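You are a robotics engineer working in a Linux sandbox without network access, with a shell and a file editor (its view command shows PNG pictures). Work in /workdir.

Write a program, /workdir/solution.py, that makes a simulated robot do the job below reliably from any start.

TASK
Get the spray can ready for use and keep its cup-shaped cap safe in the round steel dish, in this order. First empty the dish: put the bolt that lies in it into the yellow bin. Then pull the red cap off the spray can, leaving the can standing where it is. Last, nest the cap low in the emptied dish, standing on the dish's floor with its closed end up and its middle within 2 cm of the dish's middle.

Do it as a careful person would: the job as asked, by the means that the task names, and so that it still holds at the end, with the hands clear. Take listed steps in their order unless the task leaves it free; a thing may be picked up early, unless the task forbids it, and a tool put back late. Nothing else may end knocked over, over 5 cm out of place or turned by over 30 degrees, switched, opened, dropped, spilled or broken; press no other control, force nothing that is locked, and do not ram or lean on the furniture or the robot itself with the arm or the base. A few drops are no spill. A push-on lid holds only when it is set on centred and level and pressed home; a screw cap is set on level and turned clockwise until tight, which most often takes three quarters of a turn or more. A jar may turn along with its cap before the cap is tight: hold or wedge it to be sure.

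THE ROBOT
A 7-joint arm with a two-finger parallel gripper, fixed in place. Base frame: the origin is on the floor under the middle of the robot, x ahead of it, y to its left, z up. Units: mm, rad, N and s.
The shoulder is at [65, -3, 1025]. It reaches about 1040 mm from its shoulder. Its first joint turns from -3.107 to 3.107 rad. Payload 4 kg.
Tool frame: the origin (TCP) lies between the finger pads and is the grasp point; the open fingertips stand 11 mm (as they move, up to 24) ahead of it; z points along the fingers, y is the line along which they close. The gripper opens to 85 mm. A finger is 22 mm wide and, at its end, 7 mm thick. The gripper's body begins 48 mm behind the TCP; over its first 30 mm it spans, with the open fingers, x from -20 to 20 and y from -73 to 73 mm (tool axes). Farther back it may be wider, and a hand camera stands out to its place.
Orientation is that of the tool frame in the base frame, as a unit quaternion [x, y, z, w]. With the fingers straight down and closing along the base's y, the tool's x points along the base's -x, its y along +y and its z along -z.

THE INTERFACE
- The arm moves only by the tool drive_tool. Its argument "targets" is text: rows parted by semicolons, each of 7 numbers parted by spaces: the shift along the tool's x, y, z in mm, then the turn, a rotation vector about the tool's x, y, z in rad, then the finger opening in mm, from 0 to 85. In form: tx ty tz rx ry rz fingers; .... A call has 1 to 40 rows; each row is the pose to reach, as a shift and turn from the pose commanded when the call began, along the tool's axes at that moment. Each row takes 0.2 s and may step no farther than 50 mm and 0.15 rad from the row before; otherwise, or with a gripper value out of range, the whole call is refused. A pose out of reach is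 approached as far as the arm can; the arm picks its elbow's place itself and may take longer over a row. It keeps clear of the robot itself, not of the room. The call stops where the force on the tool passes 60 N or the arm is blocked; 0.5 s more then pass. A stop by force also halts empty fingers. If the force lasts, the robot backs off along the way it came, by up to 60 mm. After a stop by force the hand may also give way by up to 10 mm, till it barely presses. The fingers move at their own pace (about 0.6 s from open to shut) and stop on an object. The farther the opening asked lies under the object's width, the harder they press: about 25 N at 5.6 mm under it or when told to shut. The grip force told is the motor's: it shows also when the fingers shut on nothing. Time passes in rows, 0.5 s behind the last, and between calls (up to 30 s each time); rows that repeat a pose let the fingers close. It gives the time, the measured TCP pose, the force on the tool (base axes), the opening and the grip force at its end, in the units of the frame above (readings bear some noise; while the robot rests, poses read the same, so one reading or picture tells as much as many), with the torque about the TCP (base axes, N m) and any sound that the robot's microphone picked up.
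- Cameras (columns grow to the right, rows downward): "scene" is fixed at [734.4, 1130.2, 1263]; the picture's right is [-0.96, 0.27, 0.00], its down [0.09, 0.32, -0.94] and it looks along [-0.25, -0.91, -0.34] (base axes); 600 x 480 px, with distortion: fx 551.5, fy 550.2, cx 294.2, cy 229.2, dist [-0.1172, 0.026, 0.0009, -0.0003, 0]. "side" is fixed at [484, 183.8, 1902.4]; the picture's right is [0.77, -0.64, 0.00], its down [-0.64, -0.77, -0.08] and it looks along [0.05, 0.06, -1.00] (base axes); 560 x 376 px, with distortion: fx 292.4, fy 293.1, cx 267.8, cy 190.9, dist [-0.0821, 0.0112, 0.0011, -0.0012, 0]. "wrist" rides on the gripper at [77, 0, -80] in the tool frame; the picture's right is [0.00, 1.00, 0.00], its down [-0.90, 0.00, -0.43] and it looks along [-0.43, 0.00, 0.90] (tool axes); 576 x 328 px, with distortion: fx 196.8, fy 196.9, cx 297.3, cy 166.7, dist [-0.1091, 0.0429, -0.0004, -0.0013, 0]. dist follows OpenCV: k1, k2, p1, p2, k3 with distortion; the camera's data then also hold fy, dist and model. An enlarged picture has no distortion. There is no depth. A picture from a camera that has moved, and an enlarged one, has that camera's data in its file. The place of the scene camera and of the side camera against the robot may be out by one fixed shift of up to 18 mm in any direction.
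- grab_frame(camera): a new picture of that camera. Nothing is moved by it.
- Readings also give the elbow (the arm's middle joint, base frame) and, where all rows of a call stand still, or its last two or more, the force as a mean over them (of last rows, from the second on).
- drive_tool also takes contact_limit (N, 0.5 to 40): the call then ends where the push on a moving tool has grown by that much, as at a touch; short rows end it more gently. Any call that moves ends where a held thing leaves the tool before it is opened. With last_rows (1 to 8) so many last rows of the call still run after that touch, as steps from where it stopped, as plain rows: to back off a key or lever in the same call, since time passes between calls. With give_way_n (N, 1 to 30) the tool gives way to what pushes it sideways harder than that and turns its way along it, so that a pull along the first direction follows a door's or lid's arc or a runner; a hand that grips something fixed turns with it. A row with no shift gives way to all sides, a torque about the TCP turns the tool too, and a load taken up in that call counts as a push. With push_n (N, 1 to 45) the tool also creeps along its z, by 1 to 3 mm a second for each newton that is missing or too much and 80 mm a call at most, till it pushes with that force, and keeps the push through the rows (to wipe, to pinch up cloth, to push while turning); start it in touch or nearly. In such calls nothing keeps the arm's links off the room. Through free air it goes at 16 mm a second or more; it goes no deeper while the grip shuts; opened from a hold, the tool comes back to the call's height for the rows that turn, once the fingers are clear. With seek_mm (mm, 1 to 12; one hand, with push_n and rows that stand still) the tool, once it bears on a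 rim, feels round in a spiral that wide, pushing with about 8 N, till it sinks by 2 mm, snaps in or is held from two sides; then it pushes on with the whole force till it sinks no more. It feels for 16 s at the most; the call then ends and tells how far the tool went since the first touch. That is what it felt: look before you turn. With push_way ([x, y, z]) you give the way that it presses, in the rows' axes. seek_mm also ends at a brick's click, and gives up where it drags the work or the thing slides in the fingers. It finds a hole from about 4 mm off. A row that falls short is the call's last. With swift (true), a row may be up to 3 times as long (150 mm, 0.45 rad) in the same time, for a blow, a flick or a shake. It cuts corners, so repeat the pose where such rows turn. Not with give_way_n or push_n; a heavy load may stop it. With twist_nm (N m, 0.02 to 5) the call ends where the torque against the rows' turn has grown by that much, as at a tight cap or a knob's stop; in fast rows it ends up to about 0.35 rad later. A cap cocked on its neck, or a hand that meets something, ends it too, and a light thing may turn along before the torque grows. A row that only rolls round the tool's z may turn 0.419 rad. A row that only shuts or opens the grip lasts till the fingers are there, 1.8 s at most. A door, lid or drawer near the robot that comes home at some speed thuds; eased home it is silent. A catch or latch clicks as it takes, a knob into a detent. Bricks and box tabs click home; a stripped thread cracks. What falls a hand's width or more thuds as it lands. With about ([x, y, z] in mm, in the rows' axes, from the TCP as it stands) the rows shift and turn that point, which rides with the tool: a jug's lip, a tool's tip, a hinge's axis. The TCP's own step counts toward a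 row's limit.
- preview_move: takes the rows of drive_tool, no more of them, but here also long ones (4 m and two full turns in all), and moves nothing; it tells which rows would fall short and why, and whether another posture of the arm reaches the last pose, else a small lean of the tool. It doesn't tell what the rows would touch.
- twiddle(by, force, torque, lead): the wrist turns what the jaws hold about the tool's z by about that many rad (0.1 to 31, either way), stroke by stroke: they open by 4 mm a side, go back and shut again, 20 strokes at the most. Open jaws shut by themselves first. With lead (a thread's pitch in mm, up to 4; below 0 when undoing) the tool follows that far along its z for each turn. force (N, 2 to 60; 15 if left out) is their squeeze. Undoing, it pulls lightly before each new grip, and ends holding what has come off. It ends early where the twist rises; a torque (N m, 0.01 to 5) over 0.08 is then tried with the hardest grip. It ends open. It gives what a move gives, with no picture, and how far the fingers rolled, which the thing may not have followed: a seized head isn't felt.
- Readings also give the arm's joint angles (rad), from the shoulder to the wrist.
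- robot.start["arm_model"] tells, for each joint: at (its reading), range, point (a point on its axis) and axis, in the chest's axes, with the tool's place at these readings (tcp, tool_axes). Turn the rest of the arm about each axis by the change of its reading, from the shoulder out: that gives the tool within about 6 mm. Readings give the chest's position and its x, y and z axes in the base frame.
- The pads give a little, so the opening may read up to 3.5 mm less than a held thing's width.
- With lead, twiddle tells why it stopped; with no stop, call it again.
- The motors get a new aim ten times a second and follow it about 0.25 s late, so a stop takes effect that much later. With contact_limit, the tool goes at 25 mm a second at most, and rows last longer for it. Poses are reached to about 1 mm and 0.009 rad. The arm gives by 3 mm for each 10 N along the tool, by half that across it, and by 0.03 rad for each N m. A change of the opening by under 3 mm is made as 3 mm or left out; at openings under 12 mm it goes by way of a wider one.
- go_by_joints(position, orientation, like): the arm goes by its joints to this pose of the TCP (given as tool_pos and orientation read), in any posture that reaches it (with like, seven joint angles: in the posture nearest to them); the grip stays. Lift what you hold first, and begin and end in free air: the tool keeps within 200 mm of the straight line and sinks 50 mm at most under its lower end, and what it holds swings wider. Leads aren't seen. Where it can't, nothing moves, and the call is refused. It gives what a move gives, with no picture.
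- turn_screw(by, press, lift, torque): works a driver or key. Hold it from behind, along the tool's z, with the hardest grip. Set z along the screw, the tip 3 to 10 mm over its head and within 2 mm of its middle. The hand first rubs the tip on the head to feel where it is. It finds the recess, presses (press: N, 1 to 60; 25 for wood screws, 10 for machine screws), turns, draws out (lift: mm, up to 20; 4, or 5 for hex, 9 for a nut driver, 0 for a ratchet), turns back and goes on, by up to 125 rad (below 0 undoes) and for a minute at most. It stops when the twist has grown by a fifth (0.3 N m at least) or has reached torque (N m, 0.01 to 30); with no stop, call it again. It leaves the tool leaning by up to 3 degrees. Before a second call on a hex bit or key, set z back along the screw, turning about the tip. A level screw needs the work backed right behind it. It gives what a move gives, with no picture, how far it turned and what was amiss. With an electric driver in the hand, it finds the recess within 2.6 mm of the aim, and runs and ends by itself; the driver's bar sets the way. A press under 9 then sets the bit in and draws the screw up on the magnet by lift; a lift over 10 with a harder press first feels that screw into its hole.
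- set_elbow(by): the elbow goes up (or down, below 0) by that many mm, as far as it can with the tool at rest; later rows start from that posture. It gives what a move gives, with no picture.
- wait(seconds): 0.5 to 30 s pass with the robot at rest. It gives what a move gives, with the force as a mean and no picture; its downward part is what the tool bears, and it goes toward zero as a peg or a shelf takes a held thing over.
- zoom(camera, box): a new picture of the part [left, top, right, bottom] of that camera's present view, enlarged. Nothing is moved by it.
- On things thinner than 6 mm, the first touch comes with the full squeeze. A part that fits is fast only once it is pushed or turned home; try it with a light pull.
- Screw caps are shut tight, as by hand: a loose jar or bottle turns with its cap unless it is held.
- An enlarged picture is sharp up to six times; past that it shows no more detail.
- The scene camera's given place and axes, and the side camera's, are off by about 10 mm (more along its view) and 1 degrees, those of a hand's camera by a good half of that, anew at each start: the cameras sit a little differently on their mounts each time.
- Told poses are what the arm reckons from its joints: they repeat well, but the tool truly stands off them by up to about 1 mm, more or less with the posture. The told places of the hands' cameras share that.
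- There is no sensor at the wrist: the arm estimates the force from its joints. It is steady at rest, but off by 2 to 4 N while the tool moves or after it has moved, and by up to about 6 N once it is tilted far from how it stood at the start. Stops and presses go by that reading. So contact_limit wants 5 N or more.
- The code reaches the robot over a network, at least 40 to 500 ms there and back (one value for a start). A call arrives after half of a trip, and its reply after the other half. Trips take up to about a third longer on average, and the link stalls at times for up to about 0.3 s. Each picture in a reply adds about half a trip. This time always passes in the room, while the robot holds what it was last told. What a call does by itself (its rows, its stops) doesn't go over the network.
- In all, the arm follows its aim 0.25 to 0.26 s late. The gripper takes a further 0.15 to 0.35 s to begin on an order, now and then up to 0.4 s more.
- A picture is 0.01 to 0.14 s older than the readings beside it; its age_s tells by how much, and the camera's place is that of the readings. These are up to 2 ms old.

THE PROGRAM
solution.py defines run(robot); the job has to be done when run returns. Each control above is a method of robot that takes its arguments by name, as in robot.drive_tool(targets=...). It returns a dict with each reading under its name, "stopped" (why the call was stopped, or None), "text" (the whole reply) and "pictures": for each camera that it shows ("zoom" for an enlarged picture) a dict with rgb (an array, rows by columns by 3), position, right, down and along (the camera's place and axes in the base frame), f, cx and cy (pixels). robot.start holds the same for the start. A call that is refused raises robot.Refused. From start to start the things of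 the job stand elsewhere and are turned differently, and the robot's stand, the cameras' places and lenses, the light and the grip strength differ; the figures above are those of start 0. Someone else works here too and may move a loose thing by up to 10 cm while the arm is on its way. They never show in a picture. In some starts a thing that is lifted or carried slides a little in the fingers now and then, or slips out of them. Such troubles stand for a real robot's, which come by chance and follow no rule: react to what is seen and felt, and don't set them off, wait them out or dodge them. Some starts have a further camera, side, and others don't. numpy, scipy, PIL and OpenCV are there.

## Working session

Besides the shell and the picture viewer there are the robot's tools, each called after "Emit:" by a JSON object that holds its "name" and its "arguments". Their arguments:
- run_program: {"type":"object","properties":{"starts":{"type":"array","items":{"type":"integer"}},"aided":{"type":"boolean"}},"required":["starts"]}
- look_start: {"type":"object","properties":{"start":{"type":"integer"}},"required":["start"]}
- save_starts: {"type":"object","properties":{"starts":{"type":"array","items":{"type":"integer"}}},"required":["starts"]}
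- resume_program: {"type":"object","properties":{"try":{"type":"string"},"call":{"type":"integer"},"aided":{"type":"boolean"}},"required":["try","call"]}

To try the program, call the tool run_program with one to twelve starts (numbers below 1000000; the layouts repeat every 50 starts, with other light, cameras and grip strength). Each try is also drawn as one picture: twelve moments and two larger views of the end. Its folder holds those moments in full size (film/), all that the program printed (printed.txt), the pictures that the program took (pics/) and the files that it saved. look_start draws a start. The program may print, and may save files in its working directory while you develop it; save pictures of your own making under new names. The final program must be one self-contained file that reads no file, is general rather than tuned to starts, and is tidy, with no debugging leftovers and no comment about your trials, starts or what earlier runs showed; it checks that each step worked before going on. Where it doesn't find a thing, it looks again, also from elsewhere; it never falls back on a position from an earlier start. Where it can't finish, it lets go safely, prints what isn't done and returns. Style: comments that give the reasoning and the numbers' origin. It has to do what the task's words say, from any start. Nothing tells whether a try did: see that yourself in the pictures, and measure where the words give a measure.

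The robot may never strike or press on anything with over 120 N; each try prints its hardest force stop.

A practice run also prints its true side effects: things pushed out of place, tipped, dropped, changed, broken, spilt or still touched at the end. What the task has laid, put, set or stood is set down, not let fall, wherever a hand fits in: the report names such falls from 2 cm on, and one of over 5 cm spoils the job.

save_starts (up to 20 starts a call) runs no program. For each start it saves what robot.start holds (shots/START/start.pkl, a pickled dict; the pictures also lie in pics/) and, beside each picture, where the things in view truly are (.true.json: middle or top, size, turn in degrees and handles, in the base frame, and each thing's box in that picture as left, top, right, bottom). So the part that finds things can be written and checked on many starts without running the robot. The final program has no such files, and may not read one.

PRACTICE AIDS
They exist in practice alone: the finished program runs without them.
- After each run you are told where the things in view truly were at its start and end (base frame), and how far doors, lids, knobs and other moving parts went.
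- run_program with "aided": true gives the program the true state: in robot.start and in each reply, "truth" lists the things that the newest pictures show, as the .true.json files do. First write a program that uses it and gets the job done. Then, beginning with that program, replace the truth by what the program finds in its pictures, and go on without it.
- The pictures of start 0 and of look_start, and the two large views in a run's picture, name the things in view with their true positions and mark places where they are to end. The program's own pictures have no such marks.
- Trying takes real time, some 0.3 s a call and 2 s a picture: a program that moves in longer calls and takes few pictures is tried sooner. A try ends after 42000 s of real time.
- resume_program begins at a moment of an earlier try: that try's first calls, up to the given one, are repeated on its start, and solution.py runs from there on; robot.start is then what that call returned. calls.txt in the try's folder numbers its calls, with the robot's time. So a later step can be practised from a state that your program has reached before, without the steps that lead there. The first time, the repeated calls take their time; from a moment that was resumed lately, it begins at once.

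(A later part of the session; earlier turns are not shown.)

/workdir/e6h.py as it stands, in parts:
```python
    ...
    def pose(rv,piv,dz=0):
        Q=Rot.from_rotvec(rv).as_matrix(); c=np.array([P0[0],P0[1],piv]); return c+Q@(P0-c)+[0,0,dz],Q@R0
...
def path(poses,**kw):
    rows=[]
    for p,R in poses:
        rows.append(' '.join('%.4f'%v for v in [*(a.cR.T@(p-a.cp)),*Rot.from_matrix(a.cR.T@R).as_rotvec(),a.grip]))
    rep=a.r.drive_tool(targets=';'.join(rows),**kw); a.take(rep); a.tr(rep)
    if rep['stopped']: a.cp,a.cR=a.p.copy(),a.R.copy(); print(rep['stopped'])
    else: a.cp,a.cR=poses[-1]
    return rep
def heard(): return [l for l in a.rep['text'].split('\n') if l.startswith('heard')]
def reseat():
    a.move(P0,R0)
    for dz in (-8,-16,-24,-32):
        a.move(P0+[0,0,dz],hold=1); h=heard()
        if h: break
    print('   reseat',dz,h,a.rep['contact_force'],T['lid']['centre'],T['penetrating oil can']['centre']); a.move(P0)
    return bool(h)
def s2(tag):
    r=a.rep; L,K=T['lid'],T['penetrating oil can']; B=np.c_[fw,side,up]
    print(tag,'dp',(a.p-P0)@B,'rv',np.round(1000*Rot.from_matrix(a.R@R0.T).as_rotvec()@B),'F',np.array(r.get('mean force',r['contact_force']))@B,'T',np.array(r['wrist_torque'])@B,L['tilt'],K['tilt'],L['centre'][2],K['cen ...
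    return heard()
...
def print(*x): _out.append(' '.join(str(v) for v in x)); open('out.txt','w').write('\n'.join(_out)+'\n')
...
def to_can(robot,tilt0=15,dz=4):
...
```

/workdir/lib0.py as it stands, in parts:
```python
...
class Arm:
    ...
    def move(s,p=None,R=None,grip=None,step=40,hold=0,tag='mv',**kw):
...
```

```bash
cd /workdir && grep RESULT runs/017_*/out.txt; for k in 0 1 5; do echo == $k; cut -c1-170 runs/017_start$k/out.txt; done
```

```text
runs/017_start0/out.txt:RESULT rockfw+ 14 False 16
runs/017_start0/out.txt:RESULT rockfw- 8 False 14
runs/017_start1/out.txt:RESULT rockfw+ 14 False 16
runs/017_start1/out.txt:RESULT rockfw- 8 False 16
runs/017_start2/out.txt:RESULT rockfw+ 14 False 16
runs/017_start2/out.txt:RESULT rockfw- 8 False 16
runs/017_start3/out.txt:RESULT rockfw+ 14 False 16
runs/017_start3/out.txt:RESULT rockfw- 8 False 16
runs/017_start4/out.txt:RESULT rockfw+ 14 False 16
runs/017_start4/out.txt:RESULT rockfw- 8 False 16
runs/017_start5/out.txt:RESULT rockfw+ 14 False 16
runs/017_start5/out.txt:RESULT rockfw- 8 False 16
== 0
tilt 45.0 64.8 24.6 [0.899, 1.033, 0.038, 0.808, -0.049, 0.515, 0.021]
base dp [-0.44  0.1   0.4 ] rv [-1.  2. -3.] F [-1.61  1.02  0.12] T [ 0.18  0.41 -0.06] 0 0 933.0 861.0 64.8 24.6  
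start rockfw+ dp [-0.18  0.41 -0.4 ] rv [0. 1. 4.] F [-1.32 -0.    0.05] T [ 0.23  0.36 -0.14] 0 0 933.0 861.0 64.8 25.0  
 pressed -21 dp [ 0.71  0.71 -0.4 ] rv [-1. 20.  5.] F [-5.72  0.82 15.39] T [ 0.13  0.15 -0.12] 0 0 933.0 861.0 64.8 24.4  
  k 2 dp [ 1.25  1.69 -0.5 ] rv [ 7. 20.  1.] F [-6.42 -0.43 15.7 ] T [-0.34  0.17 -0.34] 1 1 933.0 861.0 64.8 24.5  
  k 4 dp [ 1.93  3.46 -0.1 ] rv [24. 20. -4.] F [-5.53 -0.12 15.6 ] T [-0.6   0.28 -0.24] 1 1 934.0 861.0 64.8 24.6  
  k 6 dp [ 2.77  4.97 -0.5 ] rv [51. 28. -4.] F [-3.15  1.68 13.5 ] T [-0.6   0.57 -0.25] 2 2 934.0 862.0 65.1 25.1  
  k 8 dp [ 2.89  7.32 -0.6 ] rv [71. 29. -2.] F [-2.26  1.98 13.5 ] T [-0.77  0.5  -0.19] 3 3 934.0 862.0 65.7 25.0  
  k 10 dp [ 3.08  8.98 -0.7 ] rv [94. 31. -5.] F [-2.72  1.58 14.7 ] T [-0.96  0.39 -0.34] 3 3 934.0 863.0 66.0 24.8  
  k 12 dp [ 3.11 10.9  -0.6 ] rv [112.  30.  -2.] F [-2.1   2.49 14.6 ] T [-0.89  0.32 -0.31] 4 4 935.0 863.0 66.0 25.1  
  k 14 dp [ 3.   11.24 -1.6 ] rv [141.  28.  -4.] F [-1.    3.67 14.  ] T [-0.88  0.35 -0.28] 4 4 935.0 863.0 67.2 24.9  
  k 16 dp [ 3.8  12.53 -1.9 ] rv [163.  32.  -3.] F [-1.99  2.15 14.2 ] T [-1.02  0.29 -0.5 ] 5 5 935.0 863.0 67.5 24.4  
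RESULT rockfw+ 14 False 16
  back dp [ 1.96 -0.44 -5.4 ] rv [ 6. 17. -3.] F [-3.57  0.21 11.4 ] T [ 0.29  0.38 -0.13] 1 1 933.0 861.0 64.8 25.0  
start rockfw- dp [-0.2  -0.09  0.2 ] rv [-2. -1.  0.] F [-1.35  0.11 -0.65] T [ 0.26  0.37 -0.23] 0 0 933.0 861.0 64.8 24.5  
 pressed -12 dp [0.34 0.11 0.6 ] rv [-3.  9. -1.] F [-4.71  0.06  7.84] T [ 0.22  0.13 -0.32] 0 0 933.0 861.0 64.8 24.7  
  k 2 dp [ 0.92 -1.4   0.5 ] rv [-13.  11.   2.] F [-3.16 -0.39  8.2 ] T [ 0.44  0.19 -0.4 ] 1 1 933.0 861.0 64.8 24.6  
  k 4 dp [ 1.46 -3.91  1.1 ] rv [-32.   8.   7.] F [-3.42 -1.34  9.5 ] T [ 0.78  0.1  -0.22] 2 2 934.0 862.0 64.8 24.8  
  k 6 dp [ 1.85 -6.42  1.4 ] rv [-50.  11.   4.] F [-2.99 -2.07  8.5 ] T [ 0.98  0.25 -0.09] 3 3 934.0 862.0 64.8 25.2  
  k 8 dp [ 1.76 -8.42  1.4 ] rv [-65.  14.   4.] F [-3.09 -3.93  9.2 ] T [ 0.92  0.16 -0.26] 3 3 935.0 863.0 64.8 24.8  
  k 10 dp [  2.17 -11.08   1.8 ] rv [-88.  17.  10.] F [-1.8  -4.73  9.1 ] T [ 1.17  0.21 -0.26] 4 4 935.0 863.0 64.8 25.0  
  k 12 dp [  2.21 -11.5    2.3 ] rv [-118.   19.    6.] F [-1.95 -2.54  8.1 ] T [1.22 0.35 0.  ] 6 6 935.0 864.0 64.8 24.4  
stopped in row 2: the held thing left the tool; the commanded pose is now the measured one
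  k 14 dp [ 0.83 -8.3  -5.7 ] rv [-154.    9.    2.] F [-1.09 -1.17 -0.1 ] T [ 0.2   0.12 -0.33] 6 6 935.0 864.0 66.3 25.0  stopped in row 2: the held thing left the tool
RESULT rockfw- 8 False 14
  back dp [ 1.08  2.74 -8.5 ] rv [-19.   8.  -2.] F [-1.74  1.03  3.9 ] T [-0.17  0.18 -0.32] 1 1 933.0 861.0 65.1 24.9  
== 1
tilt 14.999999999999998 66.0 26.6 [0.642, 0.428, -0.037, 1.721, 0.023, 0.73, -0.014]
base dp [-0.61 -0.36  0.2 ] rv [-1.  2.  3.] F [ 0.38 -0.13 -0.17] T [-0.09  0.05 -0.03] 0 0 933.0 861.0 66.0 26.6  
start rockfw+ dp [-0.27  0.17  0.6 ] rv [-1.  2.  3.] F [ 0.56 -0.28  1.14] T [-0.18  0.06 -0.06] 0 0 933.0 861.0 66.0 26.9  
 pressed -12 dp [ 0.95 -0.39  0.3 ] rv [-1. 14.  3.] F [-3.96 -0.55 18.94] T [-0.19 -0.1  -0.08] 1 1 933.0 861.0 66.0 26.7  
  k 2 dp [ 1.17  0.29 -0.4 ] rv [19. 13.  1.] F [-2.47 -1.07 18.8 ] T [-0.38 -0.28 -0.03] 1 1 933.0 861.0 66.0 27.1  
  k 4 dp [ 1.63  1.81 -0.5 ] rv [38. 13.  1.] F [-1.74 -0.87 17.4 ] T [-0.66 -0.32 -0.09] 1 1 933.0 861.0 66.5 26.9  
  k 6 dp [ 1.87  3.27 -0.8 ] rv [56. 17. -2.] F [-0.5  -0.01 17.2 ] T [-0.75 -0.21 -0.1 ] 1 1 934.0 862.0 66.8 26.8  
  k 8 dp [ 2.87  4.58 -1.  ] rv [75. 15. -6.] F [-0.28  0.67 17.6 ] T [-0.84 -0.17 -0.11] 2 2 934.0 862.0 67.2 27.0  
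  k 10 dp [ 2.69  5.46 -1.6 ] rv [96. 16. -5.] F [ 1.27  1.78 15.8 ] T [-0.83 -0.28  0.05] 2 2 934.0 862.0 67.6 26.2  
  k 12 dp [ 2.66  7.1  -1.7 ] rv [115.  16.  -4.] F [ 0.79  2.54 13.4 ] T [-0.92 -0.18  0.  ] 3 3 934.0 862.0 68.0 26.4  
  k 14 dp [ 2.62  8.6  -2.2 ] rv [141.  19.  -4.] F [ 0.68  2.2  13.7 ] T [-1.2  -0.3  -0.01] 3 3 935.0 863.0 68.4 26.6  
  k 16 dp [ 2.46 10.39 -2.6 ] rv [164.  15.  -0.] F [ 0.62  2.28 14.3 ] T [-1.25 -0.33 -0.05] 4 4 935.0 863.0 69.1 26.4  
RESULT rockfw+ 14 False 16
  back dp [ 0.89 -0.31 -6.5 ] rv [12.  6.  2.] F [ 0.48 -0.77  9.4 ] T [ 0.28 -0.19  0.07] 0 0 933.0 861.0 66.0 27.1  
start rockfw- dp [-0.05  0.22  0.6 ] rv [ 5. -1. -1.] F [ 0.77 -0.44  0.8 ] T [ 0.05 -0.08 -0.01] 0 0 933.0 861.0 65.2 26.8  
 pressed -6 dp [-0.02 -0.14  0.6 ] rv [ 4.  1. -1.] F [-2.55 -0.68 10.06] T [ 0.01 -0.2  -0.03] 0 0 933.0 861.0 65.2 26.2  
  k 2 dp [ 0.18 -1.52  0.8 ] rv [-6.  6. -1.] F [-1.27 -1.14 10.8 ] T [ 0.31 -0.24  0.06] 1 0 933.0 861.0 65.2 26.9  
  k 4 dp [ 1.36 -1.22 -0.6 ] rv [-42.   9.   2.] F [ 2.51 -1.07  7.7 ] T [ 0.14 -0.3   0.02] 1 1 933.0 861.0 65.2 26.4  
  k 6 dp [ 1.27 -3.21 -0.1 ] rv [-55.  10.  -0.] F [ 0.64 -1.28  9.9 ] T [ 0.4  -0.07  0.01] 2 2 934.0 862.0 65.2 26.9  
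  k 8 dp [ 1.64 -4.96  0.2 ] rv [-67.   8.   3.] F [-0.4  -3.51  9.7 ] T [ 0.62  0.01 -0.02] 3 3 934.0 862.0 65.5 26.6  
  k 10 dp [ 2.48 -6.33  0.8 ] rv [-98.   6.   1.] F [ 1.98 -2.    9.5 ] T [ 0.72 -0.14  0.1 ] 4 4 935.0 863.0 65.5 27.4  
  k 12 dp [ 2.15 -7.36  1.4 ] rv [-123.    9.    5.] F [ 2.4  -3.33  9.9 ] T [ 0.58 -0.27  0.01] 6 6 935.0 864.0 65.5 27.1  
  k 14 dp [ 2.32 -8.38  1.4 ] rv [-146.    7.    5.] F [ 1.96 -4.07 12.2 ] T [ 0.56 -0.35 -0.02] 7 7 936.0 864.0 65.5 27.1  
  k 16 dp [  1.99 -10.05   1.5 ] rv [-165.   12.    3.] F [ 0.14 -5.   12.  ] T [ 0.91 -0.15  0.  ] 8 8 936.0 864.0 65.5 26.7  
RESULT rockfw- 8 False 16
  back dp [ 1.04  2.87 -2.3 ] rv [-13.   8.  -2.] F [0.83 2.32 4.7 ] T [-0.57 -0.03 -0.06] 0 0 933.0 861.0 64.8 25.8  
== 5
tilt 14.999999999999998 66.0 31.6 [0.984, 0.771, -0.021, 1.093, 0.012, 1.016, -0.002]
base dp [-0.1  -0.53  0.  ] rv [3. 0. 5.] F [-2.4  -0.67 -0.54] T [-0.11  0.48  0.15] 0 0 933.0 861.0 66.0 31.6  
start rockfw+ dp [-0.08 -0.31  0.4 ] rv [ 4.  0. -4.] F [-2.12 -1.32 -0.53] T [-0.14  0.48  0.17] 0 0 933.0 861.0 66.0 31.2  
 pressed -15 dp [ 1.14 -0.26  0.3 ] rv [ 3. 11. -5.] F [-7.09 -2.19 16.45] T [-0.21  0.34  0.11] 1 1 933.0 861.0 66.0 31.4  
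  k 2 dp [1.11 0.24 0.1 ] rv [15. 18. -5.] F [-6.54 -2.2  16.7 ] T [-0.51  0.35  0.05] 1 1 933.0 861.0 66.0 32.0  
  k 4 dp [2.05 2.25 0.4 ] rv [34. 12. -1.] F [-5.21 -2.35 16.3 ] T [-0.73  0.2  -0.09] 1 1 934.0 862.0 66.0 32.2  
  k 6 dp [2.02 4.05 0.2 ] rv [53. 16. -6.] F [-4.   -1.22 17.9 ] T [-0.93  0.03  0.  ] 2 2 934.0 862.0 66.0 31.6  
  k 8 dp [1.91 6.27 0.7 ] rv [71. 16. -2.] F [-3.13 -0.24 17.2 ] T [-1.05  0.15 -0.15] 3 3 934.0 862.0 66.5 31.9  
  k 10 dp [2.01 8.82 1.  ] rv [91. 18. -4.] F [-3.83  2.   17.6 ] T [-1.05 -0.02 -0.09] 4 4 935.0 863.0 66.5 31.7  
  k 12 dp [ 2.61 11.77  1.3 ] rv [114.  17.  -3.] F [-3.98  2.69 18.3 ] T [-1.38  0.14 -0.06] 5 5 935.0 863.0 66.5 32.2  
  k 14 dp [ 2.79 12.6   0.6 ] rv [134.  21.  -6.] F [-3.1   3.67 17.6 ] T [-1.27  0.14  0.02] 5 5 935.0 863.0 67.2 31.4  
  k 16 dp [ 2.97 13.44  0.3 ] rv [155.  19.  -5.] F [-2.72  3.9  17.7 ] T [-1.38  0.26  0.04] 6 5 935.0 863.0 67.6 31.5  
RESULT rockfw+ 14 False 16
  back dp [ 1.82 -1.42 -2.8 ] rv [12. 13.  5.] F [-4.87 -2.56 11.3 ] T [0.28 0.49 0.31] 0 0 933.0 861.0 66.0 31.2  
start rockfw- dp [-0.16 -0.25  0.4 ] rv [ 2. -2.  3.] F [-2.54 -2.76 -0.1 ] T [-0.25  0.44  0.08] 0 0 933.0 861.0 66.0 31.2  
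 pressed -9 dp [-0.21 -0.7   0.2 ] rv [-2.  2.  2.] F [-5.81 -3.72 10.75] T [-0.39  0.18  0.07] 0 0 933.0 861.0 66.0 31.4  
  k 2 dp [ 0.41 -1.21  0.4 ] rv [-10.   3.   4.] F [-5.13 -2.4  11.2 ] T [0.23 0.28 0.12] 0 0 933.0 861.0 66.0 31.8  
  k 4 dp [ 0.38 -3.1   0.2 ] rv [-29.   8.   4.] F [-4.81 -3.2  10.7 ] T [0.47 0.22 0.14] 1 1 933.0 861.0 66.0 31.4  
  k 6 dp [ 1.22 -4.    0.7 ] rv [-49.   9.   2.] F [-3.92 -3.66 11.3 ] T [0.52 0.45 0.06] 2 2 934.0 862.0 66.0 31.7  
  k 8 dp [ 1.23 -6.39  1.1 ] rv [-65.   7.   4.] F [-4.93 -4.67 11.4 ] T [0.67 0.43 0.14] 3 3 934.0 862.0 66.0 31.8  
  k 10 dp [ 1.82 -8.8   1.2 ] rv [-85.   7.   1.] F [-4.32 -6.5  11.  ] T [0.94 0.43 0.18] 4 4 935.0 863.0 66.0 31.5  
  k 12 dp [ 1.63 -9.63  1.5 ] rv [-113.   16.    4.] F [-4.59 -5.25 12.5 ] T [1.04 0.56 0.22] 5 5 935.0 863.0 66.0 32.2  
  k 14 dp [  2.5  -10.31   2.2 ] rv [-141.   12.    6.] F [-2.85 -4.59 11.9 ] T [1.08 0.4  0.2 ] 7 7 936.0 864.0 66.5 31.5  
  k 16 dp [ 2.69 -9.84  2.3 ] rv [-168.   12.    3.] F [-2.45 -5.44 11.9 ] T [0.69 0.37 0.13] 8 8 936.0 865.0 66.5 32.3  
RESULT rockfw- 8 False 16
  back dp [ 1.31  3.68 -0.9 ] rv [-13.  12. -10.] F [-2.8   1.57  9.  ] T [-0.5   0.46  0.16] 0 0 933.0 861.0 66.0 32.0  
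```

```bash
cd /workdir && cat > e7.py <<'EOF'
def regrip():
    global P0,R0
    a.move(P0*[0,0,1]+a.cp*[1,1,0],R0); h=heard(); a.move(grip=85,hold=3)
    C=np.array(T['lid']['centre']); a.move(C+[0,0,4],R0,hold=1); a.move(grip=0,hold=3); P0=a.cp.copy()
    if h or heard(): print('RESULT pop in regrip'); reseat(); regrip()
def Fz(): return a.rep.get('mean force',a.rep['contact_force'])[2]
def run(robot):
    global P0
    to_can(robot); C0=np.array(T['lid']['centre'])
    def trial(th,dz):
        global P0
        regrip(); sg=1 if (P0-C0)@side>0 else -1
        s2(f'start {th} {dz} {sg}')
        def q(t,d):
            p,R=pose(fw*sg*t,910,dz); return p-sg*side*d,R
        steps=[[q(0,0)],[q(th/2,0),q(th,0)]]+[[q(th,d+1),q(th,d+2),q(th,d+3),q(th,d+4)] for d in range(0,16,4)]
        for k,s in enumerate(steps):
            path(s); h=s2(f'  k {k}')
            if h or a.rep['stopped']: break
        print('RESULT',th,dz,sg,bool(h),k)
        if h: P0=np.r_[T['penetrating oil can']['centre'][:2],P0[2]]; reseat()
    for th in (0.03,0.045,0.06,0.08):
        for dz in (1,-1,-3,-6): trial(th,dz)
EOF
cat lib0.py e6h.py e7.py > solution.py
```

```text
(no output)
```

Emit:
{"name": "run_program", "arguments": {"starts": [0,1,2,4], "aided": true}}

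```text
start 0: the program ran to its end; ended at 227 s after 172 calls; force stops 0; side effects: lubricant can/cap is still touched; picture: runs/018_start0/film.png
truly, at the start (base frame, mm): bolt middle [585.0, 250.0, 803.0], turned -90.0 degrees; parts bin middle [567.0, 26.0, 842.0], turned 123.0 degrees; penetrating oil can middle [620.0, 684.0, 861.0], turned -120.0 degrees; lid middle [620.0, 684.0, 933.0], turned -120.0 degrees; parts dish top [585.0, 250.0, 794.0], turned -90.0 degrees
truly, at the end (base frame, mm): bolt middle [585.0, 250.0, 803.0], turned -90.0 degrees; parts bin middle [567.0, 26.0, 842.0], turned 123.0 degrees; penetrating oil can middle [628.0, 676.0, 862.0], turned -118.0 degrees; lid middle [625.0, 678.0, 934.0], turned -118.0 degrees; parts dish top [585.0, 250.0, 794.0], turned -90.0 degrees; nipple tray middle [605.0, 970.0, 788.0], turned -90.0 degrees

start 1: the program ran to its end; ended at 251 s after 186 calls; force stops 0; side effects: lubricant can/cap is still touched; picture: runs/018_start1/film.png
truly, at the start (base frame, mm): bolt middle [535.0, 150.0, 803.0], turned -90.0 degrees; parts bin middle [462.0, -274.0, 842.0], turned 1.0 degrees; penetrating oil can middle [466.0, 323.0, 861.0], turned 41.0 degrees; lid middle [466.0, 323.0, 933.0], turned 41.0 degrees; parts dish top [535.0, 150.0, 794.0], turned -90.0 degrees
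truly, at the end (base frame, mm): bolt middle [535.0, 150.0, 803.0], turned -90.0 degrees; parts bin middle [462.0, -274.0, 842.0], turned 1.0 degrees; penetrating oil can middle [461.0, 310.0, 861.0], turned 51.0 degrees; lid middle [462.0, 309.0, 934.0], turned 43.0 degrees; parts dish top [535.0, 150.0, 794.0], turned -90.0 degrees; steel parts dish middle [535.0, 150.0, 801.0], turned -90.0 degrees

start 2: the program ran to its end; ended at 216 s after 167 calls; force stops 0; side effects: lubricant can/cap is still touched; picture: runs/018_start2/film.png
truly, at the start (base frame, mm): bolt middle [585.0, 200.0, 803.0], turned -90.0 degrees; parts bin middle [621.0, -24.0, 842.0], turned -179.0 degrees; penetrating oil can middle [604.0, 631.0, 861.0], turned -163.0 degrees; lid middle [604.0, 631.0, 933.0], turned -163.0 degrees; parts dish top [585.0, 200.0, 794.0], turned -90.0 degrees
truly, at the end (base frame, mm): bolt middle [585.0, 200.0, 803.0], turned -90.0 degrees; parts bin middle [621.0, -24.0, 842.0], turned -179.0 degrees; penetrating oil can middle [598.0, 633.0, 862.0], turned -164.0 degrees; lid middle [600.0, 632.0, 934.0], turned -164.0 degrees; parts dish top [585.0, 200.0, 794.0], turned -90.0 degrees; nipple tray middle [605.0, 920.0, 788.0], turned -90.0 degrees

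start 4: the program ran to its end; ended at 232 s after 170 calls; force stops 0; side effects: lubricant can/cap is still touched; picture: runs/018_start4/film.png
truly, at the start (base frame, mm): bolt middle [585.0, 200.0, 803.0], turned -90.0 degrees; parts bin middle [567.0, -165.0, 842.0], turned 30.0 degrees; penetrating oil can middle [613.0, 336.0, 861.0], turned 2.0 degrees; lid middle [613.0, 336.0, 933.0], turned 2.0 degrees; parts dish top [585.0, 200.0, 794.0], turned -90.0 degrees
truly, at the end (base frame, mm): bolt middle [585.0, 200.0, 803.0], turned -90.0 degrees; parts bin middle [567.0, -165.0, 842.0], turned 30.0 degrees; penetrating oil can middle [617.0, 332.0, 862.0], turned -2.0 degrees; lid middle [615.0, 335.0, 934.0], turned -3.0 degrees; parts dish top [585.0, 200.0, 794.0], turned -90.0 degrees; steel parts dish middle [585.0, 200.0, 801.0], turned -90.0 degrees
```

```bash
cd /workdir && for k in 0 1 2 4; do echo == $k; grep RESULT runs/018_start$k/out.txt | cut -c8- | tr '\n' ';'; done;  cut -c1-170 runs/018_start4/out.txt | sed -n 1,75p
```

```text
== 0
0.03 1 1 False 5;0.03 -1 -1 False 5;0.03 -3 -1 False 5;0.03 -6 1 False 5;0.045 1 -1 False 5;0.045 -1 1 False 5;0.045 -3 -1 False 5;0.045 -6 1 True 4;0.06 1 -1 False 5;0.06 -1 1 False 5;0.06 -3 -1 False 5;0.06 -6 1 False 5;0.08 1 -1 False 5;0.08 -1 1 True 1;0.08 -3 1 False 5;0.08 -6 -1 False 5;== 1
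0.03 1 -1 False 5;0.03 -1 1 False 5;0.03 -3 1 False 5;0.03 -6 -1 False 5;0.045 1 1 False 5;0.045 -1 -1 True 3;0.045 -3 -1 True 3;0.045 -6 1 False 5;pop in regrip;0.06 1 -1 False 5;0.06 -1 1 False 5;0.06 -3 -1 False 5;0.06 -6 1 False 5;0.08 1 -1 False 5;0.08 -1 1 False 5;0.08 -3 -1 False 5;pop in regrip;0.08 -6 1 False 5;== 2
0.03 1 1 False 5;0.03 -1 -1 False 5;0.03 -3 1 False 5;0.03 -6 -1 False 5;0.045 1 -1 False 5;0.045 -1 1 False 5;0.045 -3 -1 False 5;0.045 -6 1 False 5;0.06 1 -1 False 5;0.06 -1 1 False 5;0.06 -3 -1 False 5;0.06 -6 1 False 5;0.08 1 -1 False 5;0.08 -1 1 False 5;0.08 -3 -1 False 5;0.08 -6 1 False 5;== 4
0.03 1 -1 False 5;0.03 -1 1 False 5;0.03 -3 1 False 5;0.03 -6 -1 False 5;0.045 1 1 False 5;0.045 -1 -1 True 4;0.045 -3 -1 False 5;0.045 -6 1 False 5;0.06 1 -1 False 5;0.06 -1 1 False 5;0.06 -3 -1 False 5;0.06 -6 1 False 5;0.08 1 1 False 5;0.08 -1 -1 False 5;0.08 -3 1 False 5;0.08 -6 -1 False 5;tilt 14.999999999999998 65.5 19.6 [0.531, 0.705, -0.024, 1.22, 0.019, 0.955, -0.01]
base dp [-0.1  -0.41 -0.2 ] rv [ 2. -1.  1.] F [ 0.69  2.62 -2.48] T [0.46 0.02 0.26] 0 0 933.0 861.0 65.5 19.6  
start 0.03 1 -1 dp [-0.07 -0.27  0.1 ] rv [ 4. -2.  2.] F [ 2.07  2.81 -1.42] T [ 0.55 -0.23  0.29] 0 0 933.0 861.0 65.5 19.6  
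  k 0 dp [-0.12 -0.19  0.1 ] rv [ 4. -2.  2.] F [ 2.47  3.26 -3.2 ] T [ 0.55 -0.17  0.3 ] 0 0 933.0 861.0 65.5 19.5  
  k 1 dp [-0.17 -0.69  0.8 ] rv [-30.  -1.   2.] F [ 0.99  3.18 -0.7 ] T [ 0.35 -0.14  0.17] 2 2 934.0 862.0 65.5 19.8  
  k 2 dp [0.39 3.4  0.7 ] rv [-24.   0.   1.] F [ 0.93 -0.37 -1.  ] T [ 0.2  -0.09  0.04] 1 1 934.0 861.0 65.5 19.5  
  k 3 dp [0.28 7.43 0.5 ] rv [-24.   0.   1.] F [0.81 0.02 0.4 ] T [ 0.3  -0.13  0.17] 1 1 934.0 861.0 65.5 19.8  
  k 4 dp [-0.01 10.99  0.6 ] rv [-24.   0.   1.] F [ 1.15  0.23 -1.2 ] T [ 0.24 -0.22  0.1 ] 1 1 934.0 861.0 65.5 19.7  
  k 5 dp [-0.24 14.83  0.6 ] rv [-24.   2.   1.] F [ 0.53  0.67 -1.5 ] T [ 0.33 -0.04  0.12] 1 1 934.0 861.0 65.5 19.4  
RESULT 0.03 1 -1 False 5
start 0.03 -1 1 dp [-0.2  -0.24  0.3 ] rv [1. 3. 2.] F [ 1.86  0.84 -0.02] T [ 0.06 -0.34  0.08] 0 0 933.0 861.0 65.5 20.4  
  k 0 dp [-0.19 -0.46  0.2 ] rv [-1.  3.  2.] F [1.59 0.27 2.  ] T [-0.   -0.36  0.06] 0 0 933.0 861.0 65.5 19.5  
  k 1 dp [0.19 2.57 0.8 ] rv [19. -0. -0.] F [-0.39  1.99  1.8 ] T [-0.24 -0.1   0.1 ] 1 1 934.0 861.0 65.5 19.1  
  k 2 dp [-0.08 -0.64  0.5 ] rv [12. -0. -1.] F [2.36 4.01 1.9 ] T [-0.19 -0.3   0.05] 1 1 933.0 861.0 65.5 20.5  
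  k 3 dp [ 0.04 -7.    0.5 ] rv [15. -2.  1.] F [1.55 4.57 2.4 ] T [-0.06 -0.18  0.25] 1 1 933.0 861.0 65.5 19.8  
  k 4 dp [  0.43 -10.15   0.4 ] rv [13. -2.  1.] F [0.89 3.93 2.7 ] T [-0.32 -0.28  0.14] 1 1 933.0 861.0 65.5 19.8  
  k 5 dp [ -0.04 -14.77   0.3 ] rv [15. -2.  1.] F [2.67 3.5  1.  ] T [-0.32 -0.29  0.27] 1 1 933.0 861.0 65.2 19.4  
RESULT 0.03 -1 1 False 5
start 0.03 -3 1 dp [-0.17 -0.1   0.3 ] rv [-0.  0. -1.] F [ 2.4   1.11 -1.69] T [ 0.16 -0.26  0.18] 0 0 933.0 861.0 65.2 20.2  
  k 0 dp [-0.1  -0.41  0.2 ] rv [-2. -0. -1.] F [1.73 0.82 1.4 ] T [ 0.07 -0.32  0.16] 0 0 933.0 861.0 65.2 19.8  
  k 1 dp [0.31 2.18 0.5 ] rv [18.  2. -2.] F [1.17 2.12 1.5 ] T [-0.27 -0.38  0.29] 1 1 934.0 861.0 65.2 19.8  
  k 2 dp [ 0.86 -0.65  0.3 ] rv [15.  5. -3.] F [0.2 4.1 3.1] T [-0.06 -0.11  0.19] 1 1 933.0 861.0 65.2 19.4  
  k 3 dp [ 0.96 -2.93  0.3 ] rv [ 8.  3. -4.] F [-0.26  5.81  3.5 ] T [-0.26 -0.08  0.28] 1 0 933.0 861.0 65.2 19.8  
  k 4 dp [ 1.08 -8.71 -0.4 ] rv [11.  4. -1.] F [1.43 4.96 3.4 ] T [-0.16 -0.34  0.32] 0 0 933.0 861.0 65.2 19.8  
  k 5 dp [  0.47 -13.87  -0.4 ] rv [15.  3.  1.] F [2.18 3.55 3.5 ] T [-0.13 -0.22  0.09] 0 0 933.0 861.0 65.2 19.3  
RESULT 0.03 -3 1 False 5
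start 0.03 -6 -1 dp [-0.07 -0.27  0.3 ] rv [1. 1. 2.] F [ 1.35 -0.9   0.49] T [-0.14 -0.25  0.12] 0 0 933.0 861.0 65.2 19.9  
  k 0 dp [ 0.35 -0.38  0.3 ] rv [-2.  4.  2.] F [-0.78 -1.41  7.8 ] T [-0.16 -0.38  0.04] 0 0 933.0 861.0 65.2 20.1  
  k 1 dp [ 0.7  -1.92  0.  ] rv [-16.   1.   4.] F [0.42 0.84 8.6 ] T [ 0.41 -0.46  0.15] 0 0 933.0 861.0 65.2 19.8  
  k 2 dp [ 1.21  0.5  -0.1 ] rv [-15.   5.   2.] F [-1.38 -1.19  7.9 ] T [ 0.51 -0.13  0.2 ] 0 0 933.0 861.0 65.2 19.7  
  k 3 dp [ 1.65  4.98 -0.4 ] rv [-17.   6.  -0.] F [ 0.68 -2.28  3.8 ] T [ 0.15 -0.01  0.04] 0 0 933.0 861.0 65.5 20.5  
  k 4 dp [ 1.87  8.86 -0.4 ] rv [-19.   6.   1.] F [ 1.67 -1.79  5.4 ] T [ 0.34 -0.17  0.08] 0 0 933.0 861.0 65.5 19.9  
  k 5 dp [ 1.67 11.31 -0.2 ] rv [-17.   7.   4.] F [ 1.29 -3.66  5.1 ] T [ 0.15 -0.25  0.01] 0 0 933.0 861.0 65.5 20.1  
RESULT 0.03 -6 -1 False 5
start 0.045 1 1 dp [0.22 0.02 0.7 ] rv [-6.  3.  1.] F [1.27 1.98 1.04] T [ 0.29 -0.11  0.24] 0 0 933.0 861.0 65.2 19.7  
  k 0 dp [0.26 0.16 0.8 ] rv [-6.  3.  1.] F [ 1.43  2.27 -0.8 ] T [ 0.3  -0.09  0.26] 0 0 933.0 861.0 65.2 19.7  
  k 1 dp [0.2  1.41 2.  ] rv [33. -0.  2.] F [1.87 2.31 2.6 ] T [-0.14 -0.29  0.11] 2 2 934.0 862.0 65.2 19.4  
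  k 2 dp [ 0.32 -4.37  1.8 ] rv [33. -2.  4.] F [1.76 3.65 3.8 ] T [ 0.04 -0.26  0.39] 2 2 934.0 862.0 65.2 19.5  
  k 3 dp [ 0.26 -6.4   1.7 ] rv [31. -1.  1.] F [1.88 5.   2.6 ] T [-0.1  -0.15  0.24] 2 2 934.0 862.0 65.2 19.5  
  k 4 dp [  0.8  -11.33   1.8 ] rv [33. -0.  2.] F [2.6  4.39 1.1 ] T [-0.03 -0.34  0.33] 2 2 934.0 862.0 65.2 19.6  
  k 5 dp [  0.37 -14.87   1.7 ] rv [33. -0.  2.] F [3.54 4.38 2.5 ] T [-0.2  -0.38  0.18] 2 2 934.0 862.0 65.2 19.9  
RESULT 0.045 1 1 False 5
start 0.045 -1 -1 dp [ 0.24 -0.2   0.6 ] rv [-1.  2. -1.] F [ 1.24  0.61 -1.12] T [ 0.06 -0.13  0.07] 0 0 933.0 861.0 65.2 19.1  
  k 0 dp [ 0.26 -0.43  0.6 ] rv [-3.  2. -1.] F [1.15 0.23 0.3 ] T [ 0.03 -0.12  0.07] 0 0 933.0 861.0 65.2 20.4  
  k 1 dp [ 0.35 -1.54  0.8 ] rv [-26.   2.   2.] F [ 1.03 -0.54  0.1 ] T [ 0.46 -0.04  0.17] 1 1 933.0 861.0 65.2 19.4  
  k 2 dp [0.6  2.47 0.5 ] rv [-28.  -1.   2.] F [ 0.55 -2.83  2.1 ] T [ 0.3  -0.1   0.09] 1 1 933.0 861.0 65.2 19.7  
  k 3 dp [0.7  6.74 0.6 ] rv [-26.  -0.   2.] F [ 1.54 -2.92  1.1 ] T [ 0.16 -0.35  0.07] 1 1 933.0 861.0 65.2 20.3  
  k 4 dp [ 0.54 11.44  0.4 ] rv [-44.  -1.  -0.] F [ 0.29 -0.29  3.  ] T [ 0.06 -0.09  0.18] 1 0 933.0 861.0 65.5 20.2 ['heard: pop'] 
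RESULT 0.045 -1 -1 True 4
   reseat -16 ['heard: snap'] [-1.8, -2.4, 12.8] [612.0, 341.0, 932.0] [612.0, 341.0, 861.0]
start 0.045 -3 -1 dp [ 0.29 -0.29  0.6 ] rv [-3.  0.  3.] F [ 1.11  0.94 -0.04] T [ 0.11 -0.07  0.21] 0 0 933.0 861.0 64.8 19.6  
  k 0 dp [ 0.36 -0.6   0.5 ] rv [-5. -1.  3.] F [-0.26  1.01  3.5 ] T [ 0.06 -0.12  0.19] 0 0 933.0 861.0 64.8 19.8  
  k 1 dp [ 0.79 -3.03  0.7 ] rv [-25.  -2.   4.] F [ 0.55 -0.13  3.5 ] T [ 0.74 -0.41  0.2 ] 1 1 933.0 861.0 64.8 19.7  
  k 2 dp [1.28 0.78 0.9 ] rv [-26.  -2.   6.] F [-1.85 -3.11  3.8 ] T [0.39 0.04 0.2 ] 1 1 933.0 861.0 64.8 20.2  
  k 3 dp [1.37 4.11 0.8 ] rv [-24.   0.   7.] F [-0.5  -2.64  2.4 ] T [ 0.47 -0.09  0.18] 1 1 933.0 861.0 64.8 19.6  
  k 4 dp [1.38 8.33 0.7 ] rv [-24.   0.   4.] F [ 0.07 -3.58  3.1 ] T [ 0.36 -0.23  0.15] 1 1 933.0 861.0 64.8 19.4  
  k 5 dp [ 1.57 13.01  0.9 ] rv [-26.  -0.   4.] F [ 0.93 -1.54  4.  ] T [ 0.48 -0.29  0.14] 1 1 933.0 861.0 64.8 19.5  
RESULT 0.045 -3 -1 False 5
start 0.045 -6 1 dp [ 0.65 -0.31  0.7 ] rv [-3.  2. -3.] F [ 2.79  1.93 -2.7 ] T [ 0.21 -0.25  0.16] 0 0 933.0 861.0 64.8 19.8  
  k 0 dp [ 0.95 -0.59  0.6 ] rv [-3.  2. -3.] F [0.37 0.93 4.9 ] T [ 0.14 -0.39  0.13] 0 0 933.0 861.0 64.8 19.8  
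  k 1 dp [1.99 3.08 0.9 ] rv [31.  7. -2.] F [-0.55  0.72  7.9 ] T [-0.58 -0.14  0.07] 1 1 934.0 862.0 64.8 19.5  
  k 2 dp [1.64 0.76 0.2 ] rv [27.  6. -1.] F [-0.74  3.53  7.3 ] T [-0.51 -0.07  0.16] 1 1 933.0 861.0 64.8 20.0  
  k 3 dp [ 1.98 -1.72 -0.2 ] rv [21.  9. -6.] F [-0.32  4.37  7.  ] T [-0.7  -0.24 -0.02] 0 0 933.0 861.0 64.8 19.8  
  k 4 dp [ 2.42 -6.49 -0.5 ] rv [24. 11. -1.] F [0.46 6.95 4.1 ] T [-0.14  0.01  0.05] 0 0 933.0 861.0 64.8 20.2  
  k 5 dp [  2.98 -11.06  -0.3 ] rv [26. 12. -1.] F [1.64 6.73 5.8 ] T [ 0.05 -0.08  0.16] 0 0 933.0 861.0 64.8 19.7  
RESULT 0.045 -6 1 False 5
start 0.06 1 -1 dp [ 1.  -0.1  0.4] rv [ 5. -2. -2.] F [ 0.83 -0.02 -1.72] T [ 0.2  -0.03  0.12] 1 1 933.0 861.0 64.8 19.8  
  k 0 dp [ 0.86 -0.06  0.5 ] rv [ 5. -2. -2.] F [ 1.01  0.26 -3.5 ] T [0.19 0.01 0.12] 1 1 933.0 861.0 64.8 20.0  
  k 1 dp [ 1.51 -2.48  1.5 ] rv [-54.  -2.   0.] F [ 0.54  1.62 -1.7 ] T [ 0.3  -0.15  0.18] 3 3 934.0 862.0 64.8 19.8  
  k 2 dp [1.41 2.49 1.6 ] rv [-50.  -1.  -1.] F [-0.96 -0.93 -0.3 ] T [ 0.29 -0.02  0.13] 3 3 934.0 862.0 64.8 20.3  
  k 3 dp [1.42 6.71 1.4 ] rv [-50.  -1.  -1.] F [-0.27 -1.1   0.7 ] T [ 0.09 -0.07  0.09] 3 3 934.0 862.0 64.8 19.8  
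  k 4 dp [0.85 9.76 1.3 ] rv [-48.  -0.  -1.] F [-0.57 -2.34  0.1 ] T [0.04 0.08 0.08] 3 2 934.0 862.0 64.8 19.7  
  k 5 dp [ 1.05 13.86  1.5 ] rv [-51.   1.  -1.] F [ 1.71 -2.24  0.1 ] T [ 0.08 -0.25  0.17] 3 3 934.0 862.0 64.8 20.2  
RESULT 0.06 1 -1 False 5
start 0.06 -1 1 dp [ 1.18 -0.22  0.2 ] rv [ 1. -3. -1.] F [ 0.11 -0.13  0.91] T [-0.02 -0.08  0.25] 0 0 933.0 861.0 64.8 19.6  
```

```bash
cd /workdir && cat > e7.py <<'EOF'
def regrip(h=4):
    global P0,R0
    a.move(P0*[0,0,1]+a.cp*[1,1,0],R0); hh=heard(); a.move(grip=85,hold=3)
    C=np.array(T['lid']['centre']); a.move(C+[0,0,h],R0,hold=1); a.move(grip=0,hold=3); P0=a.cp.copy()
    if hh or heard(): print('RESULT pop in regrip'); fix(); regrip(h)
def fix():
    global P0
    P0=np.r_[T['penetrating oil can']['centre'][:2],P0[2]]; reseat()
def run(robot):
    global P0
    to_can(robot); C0=np.array(T['lid']['centre'])
    def jerk(name,zs,swift):
        regrip()
        path([(P0+[0,0,z],R0) for z in zs],swift=swift); h=s2(name)
        print('RESULT',name,bool(h),T['penetrating oil can']['centre'],T['penetrating oil can']['tilt'])
        if T['penetrating oil can']['tilt']>20: raise SystemExit
        if h: a.move(np.r_[T['penetrating oil can']['centre'][:2],P0[2]+40],step=20)
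        else: a.move(P0+[0,0,10],step=20)
        if h: fix()
        else: a.move(P0,step=4)
    try:
        jerk('n50',[49],False)
        jerk('s100',[100],True)
        jerk('s149',[149],True)
        jerk('pre-s149',[-15,-15,134],True)
        jerk('shake',[149,149,20,169,169],True)
    except SystemExit: pass
EOF
cat lib0.py e6h.py e7.py > solution.py
```

```text
(no output)
```

Emit:
{"name": "run_program", "arguments": {"starts": [1,3,4], "aided": true}}

```text
start 1: the program ran to its end; ended at 64 s after 42 calls; force stops 0; side effects: lubricant can/cap is still touched; picture: runs/019_start1/film.png
truly, at the start (base frame, mm): bolt middle [535.0, 150.0, 803.0], turned -90.0 degrees; parts bin middle [462.0, -274.0, 842.0], turned 1.0 degrees; penetrating oil can middle [466.0, 323.0, 861.0], turned 41.0 degrees; lid middle [466.0, 323.0, 933.0], turned 41.0 degrees; parts dish top [535.0, 150.0, 794.0], turned -90.0 degrees
truly, at the end (base frame, mm): bolt middle [535.0, 150.0, 803.0], turned -90.0 degrees; parts bin middle [462.0, -274.0, 842.0], turned 1.0 degrees; penetrating oil can middle [466.0, 321.0, 861.0], turned 42.0 degrees; lid middle [466.0, 321.0, 933.0], turned 42.0 degrees; parts dish top [535.0, 150.0, 794.0], turned -90.0 degrees; steel parts dish middle [535.0, 150.0, 801.0], turned -90.0 degrees

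start 3: the program ran to its end; ended at 64 s after 42 calls; force stops 0; side effects: lubricant can/cap is still touched; picture: runs/019_start3/film.png
truly, at the start (base frame, mm): bolt middle [535.0, 150.0, 803.0], turned -90.0 degrees; parts bin middle [500.0, -91.0, 842.0], turned 98.0 degrees; penetrating oil can middle [511.0, 511.0, 861.0], turned 131.0 degrees; lid middle [511.0, 511.0, 933.0], turned 131.0 degrees; parts dish top [535.0, 150.0, 794.0], turned -90.0 degrees; steel parts dish middle [535.0, 150.0, 801.0], turned -90.0 degrees
truly, at the end (base frame, mm): bolt middle [535.0, 150.0, 803.0], turned -90.0 degrees; parts bin middle [500.0, -91.0, 842.0], turned 98.0 degrees; penetrating oil can middle [510.0, 511.0, 861.0], turned 130.0 degrees; lid middle [510.0, 512.0, 933.0], turned 130.0 degrees; parts dish top [535.0, 150.0, 794.0], turned -90.0 degrees; spoke nipple middle [582.0, 836.0, 786.0], turned -138.0 degrees; spoke nipple middle [571.0, 847.0, 786.0], turned -34.0 degrees; spoke nipple middle [529.0, 852.0, 786.0], turned -157.0 degrees; spoke nipple middle [546.0, 850.0, 786.0], turned 62.0 degrees; spoke nipple middle [563.0, 859.0, 786.0], turned 174.0 degrees; spoke nipple middle [580.0, 859.0, 786.0], turned -17.0 degrees; spoke nipple middle [547.0, 865.0, 786.0], turned -176.0 degrees; steel parts dish middle [535.0, 150.0, 801.0], turned -90.0 degrees; nipple tray middle [555.0, 870.0, 788.0], turned -90.0 degrees; spoke nipple middle [578.0, 868.0, 786.0], turned 175.0 degrees; spoke nipple middle [549.0, 872.0, 786.0], turned 169.0 degrees

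start 4: the program ran to its end; ended at 67 s after 42 calls; force stops 0; side effects: lubricant can/cap is still touched; picture: runs/019_start4/film.png
truly, at the start (base frame, mm): bolt middle [585.0, 200.0, 803.0], turned -90.0 degrees; parts bin middle [567.0, -165.0, 842.0], turned 30.0 degrees; penetrating oil can middle [613.0, 336.0, 861.0], turned 2.0 degrees; lid middle [613.0, 336.0, 933.0], turned 2.0 degrees; parts dish top [585.0, 200.0, 794.0], turned -90.0 degrees
truly, at the end (base frame, mm): bolt middle [585.0, 200.0, 803.0], turned -90.0 degrees; parts bin middle [567.0, -165.0, 842.0], turned 30.0 degrees; penetrating oil can middle [612.0, 334.0, 861.0], turned -2.0 degrees; lid middle [612.0, 333.0, 933.0], turned -2.0 degrees; parts dish top [585.0, 200.0, 794.0], turned -90.0 degrees; steel parts dish middle [585.0, 200.0, 801.0], turned -90.0 degrees
```

```bash
cd /workdir && for d in runs/019_*; do echo == $d; cut -c1-190 $d/out.txt; done
```

```text
== runs/019_start1
tilt 14.999999999999998 66.0 26.6 [0.642, 0.428, -0.037, 1.721, 0.023, 0.73, -0.014]
base dp [-0.61 -0.36  0.2 ] rv [-1.  2.  3.] F [ 0.38 -0.13 -0.17] T [-0.09  0.05 -0.03] 0 0 933.0 861.0 66.0 26.6  
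n50 dp [-0.39  0.33 49.  ] rv [-1.  2.  3.] F [ 1.42 -0.02 -4.7 ] T [-0.01 -0.1  -0.08] 0 0 981.0 909.0 66.0 26.8  
RESULT n50 False [466.0, 322.0, 909.0] 0
s100 dp [-0.31 -0.25 98.7 ] rv [-1.  2.  3.] F [ 2.58  0.77 -3.7 ] T [ 0.01 -0.3   0.17] 0 0 1032.0 960.0 66.0 26.3  
RESULT s100 False [466.0, 323.0, 960.0] 0
s149 dp [ -0.25   0.95 148.4 ] rv [ 0. -0.  0.] F [ 2.08  0.76 -4.6 ] T [-0.01 -0.1  -0.09] 0 0 1082.0 1009.0 66.0 26.5  
RESULT s149 False [468.0, 322.0, 1009.0] 0
pre-s149 dp [ -0.17   0.38 133.2 ] rv [ 0. -2.  2.] F [ 1.5   1.32 -3.2 ] T [ 0.   -0.05  0.1 ] 0 0 1069.0 997.0 66.0 26.6  
RESULT pre-s149 False [466.0, 321.0, 997.0] 0
shake dp [ -0.62   0.14 169.  ] rv [-0. -1.  2.] F [ 1.66  0.81 -3.6 ] T [-0.13 -0.08 -0.05] 0 0 1102.0 1030.0 66.0 26.2  
RESULT shake False [466.0, 320.0, 1030.0] 0
== runs/019_start3
tilt 14.999999999999998 65.2 42.8 [0.848, 0.791, 0.012, 1.051, -0.014, 1.042, 0.01]
base dp [-0.67  0.45 -0.2 ] rv [ 4. -3.  1.] F [-0.19 -0.08  0.84] T [-0.06  0.05  0.04] 0 0 933.0 861.0 65.2 42.8  
n50 dp [-1.34 -0.15 46.1 ] rv [-2. -8. -0.] F [ 0.52 -0.32 -5.  ] T [-0.03 -0.14  0.11] 1 1 979.0 907.0 65.2 42.4  
RESULT n50 False [509.0, 510.0, 907.0] 1
s100 dp [-0.26 -0.44 99.7 ] rv [-1. -1. -2.] F [ 0.86 -2.36 -2.2 ] T [-0.24 -0.19 -0.01] 0 0 1032.0 960.0 65.2 42.6  
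RESULT s100 False [510.0, 512.0, 960.0] 0
s149 dp [ -0.37   0.33 147.  ] rv [-1. -5. -2.] F [ 1.66 -0.53 -4.2 ] T [-0.07 -0.26  0.15] 1 1 1079.0 1007.0 65.2 42.9  
RESULT s149 False [511.0, 511.0, 1007.0] 1
pre-s149 dp [ -0.37   0.19 133.1 ] rv [-0. -2. -2.] F [ 1.29 -0.2  -3.2 ] T [-0.11 -0.18  0.1 ] 1 1 1066.0 994.0 65.2 42.8  
RESULT pre-s149 False [510.0, 512.0, 994.0] 1
shake dp [  0.3   -0.26 168.7 ] rv [ 2.  3. -1.] F [ 1.02 -0.5  -3.3 ] T [-0.01 -0.18  0.02] 0 0 1102.0 1030.0 65.2 42.6  
RESULT shake False [510.0, 512.0, 1030.0] 0
== runs/019_start4
tilt 14.999999999999998 65.5 19.9 [0.529, 0.703, -0.028, 1.225, 0.021, 0.948, -0.016]
base dp [ 0.23 -0.56  0.3 ] rv [ 1.  3. -3.] F [-0.33  2.96 -1.85] T [0.38 0.22 0.28] 0 0 933.0 861.0 65.5 19.9  
n50 dp [ 0.   -0.58 48.2 ] rv [ 1. -3. -1.] F [ 2.17  2.02 -2.1 ] T [ 0.24 -0.41  0.18] 0 0 981.0 909.0 65.5 19.6  
RESULT n50 False [612.0, 336.0, 909.0] 0
s100 dp [-0.91  0.15 97.2 ] rv [ 2. -7. -3.] F [ 1.6   2.38 -4.  ] T [ 0.34 -0.15  0.13] 0 0 1030.0 958.0 65.5 19.4  
RESULT s100 False [611.0, 335.0, 958.0] 0
s149 dp [ -0.41   0.1  148.9 ] rv [ 0. -1. -3.] F [ 1.04  3.68 -3.6 ] T [ 0.54 -0.08  0.38] 0 0 1082.0 1010.0 65.2 19.5  
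RESULT s149 False [612.0, 335.0, 1010.0] 0
pre-s149 dp [  0.88  -0.87 134.4 ] rv [-0. -2.  1.] F [ 2.12  1.52 -3.8 ] T [ 0.21 -0.2   0.22] 0 0 1072.0 1000.0 64.8 18.6  
RESULT pre-s149 False [612.0, 335.0, 1000.0] 0
shake dp [ -0.38   0.24 169.  ] rv [ 2. -1.  1.] F [ 0.97  0.71 -4.7 ] T [ 0.22 -0.11  0.13] 0 0 1102.0 1030.0 64.8 19.6  
RESULT shake False [611.0, 333.0, 1030.0] 0
```

```bash
cd /workdir && cat > e7.py <<'EOF'
def run(robot):
    global P0
    to_can(robot)
    a.move(P0+[0,0,40]); s2('hang')
    R=Rot.from_rotvec(-fw*np.radians(60)).as_matrix()@R0
    a.move(P0+[0,0,40],R,hold=2); s2('rolled')
    a.move(np.r_[P0[:2],900],R,hold=2); s2('low')
    for z in np.arange(897,830,-3):
        a.move(np.r_[P0[:2],z],R,hold=2)
        if s2(f'z {z}') or a.rep['stopped']: break
EOF
cat lib0.py e6h.py e7.py > solution.py
```

```text
(no output)
```

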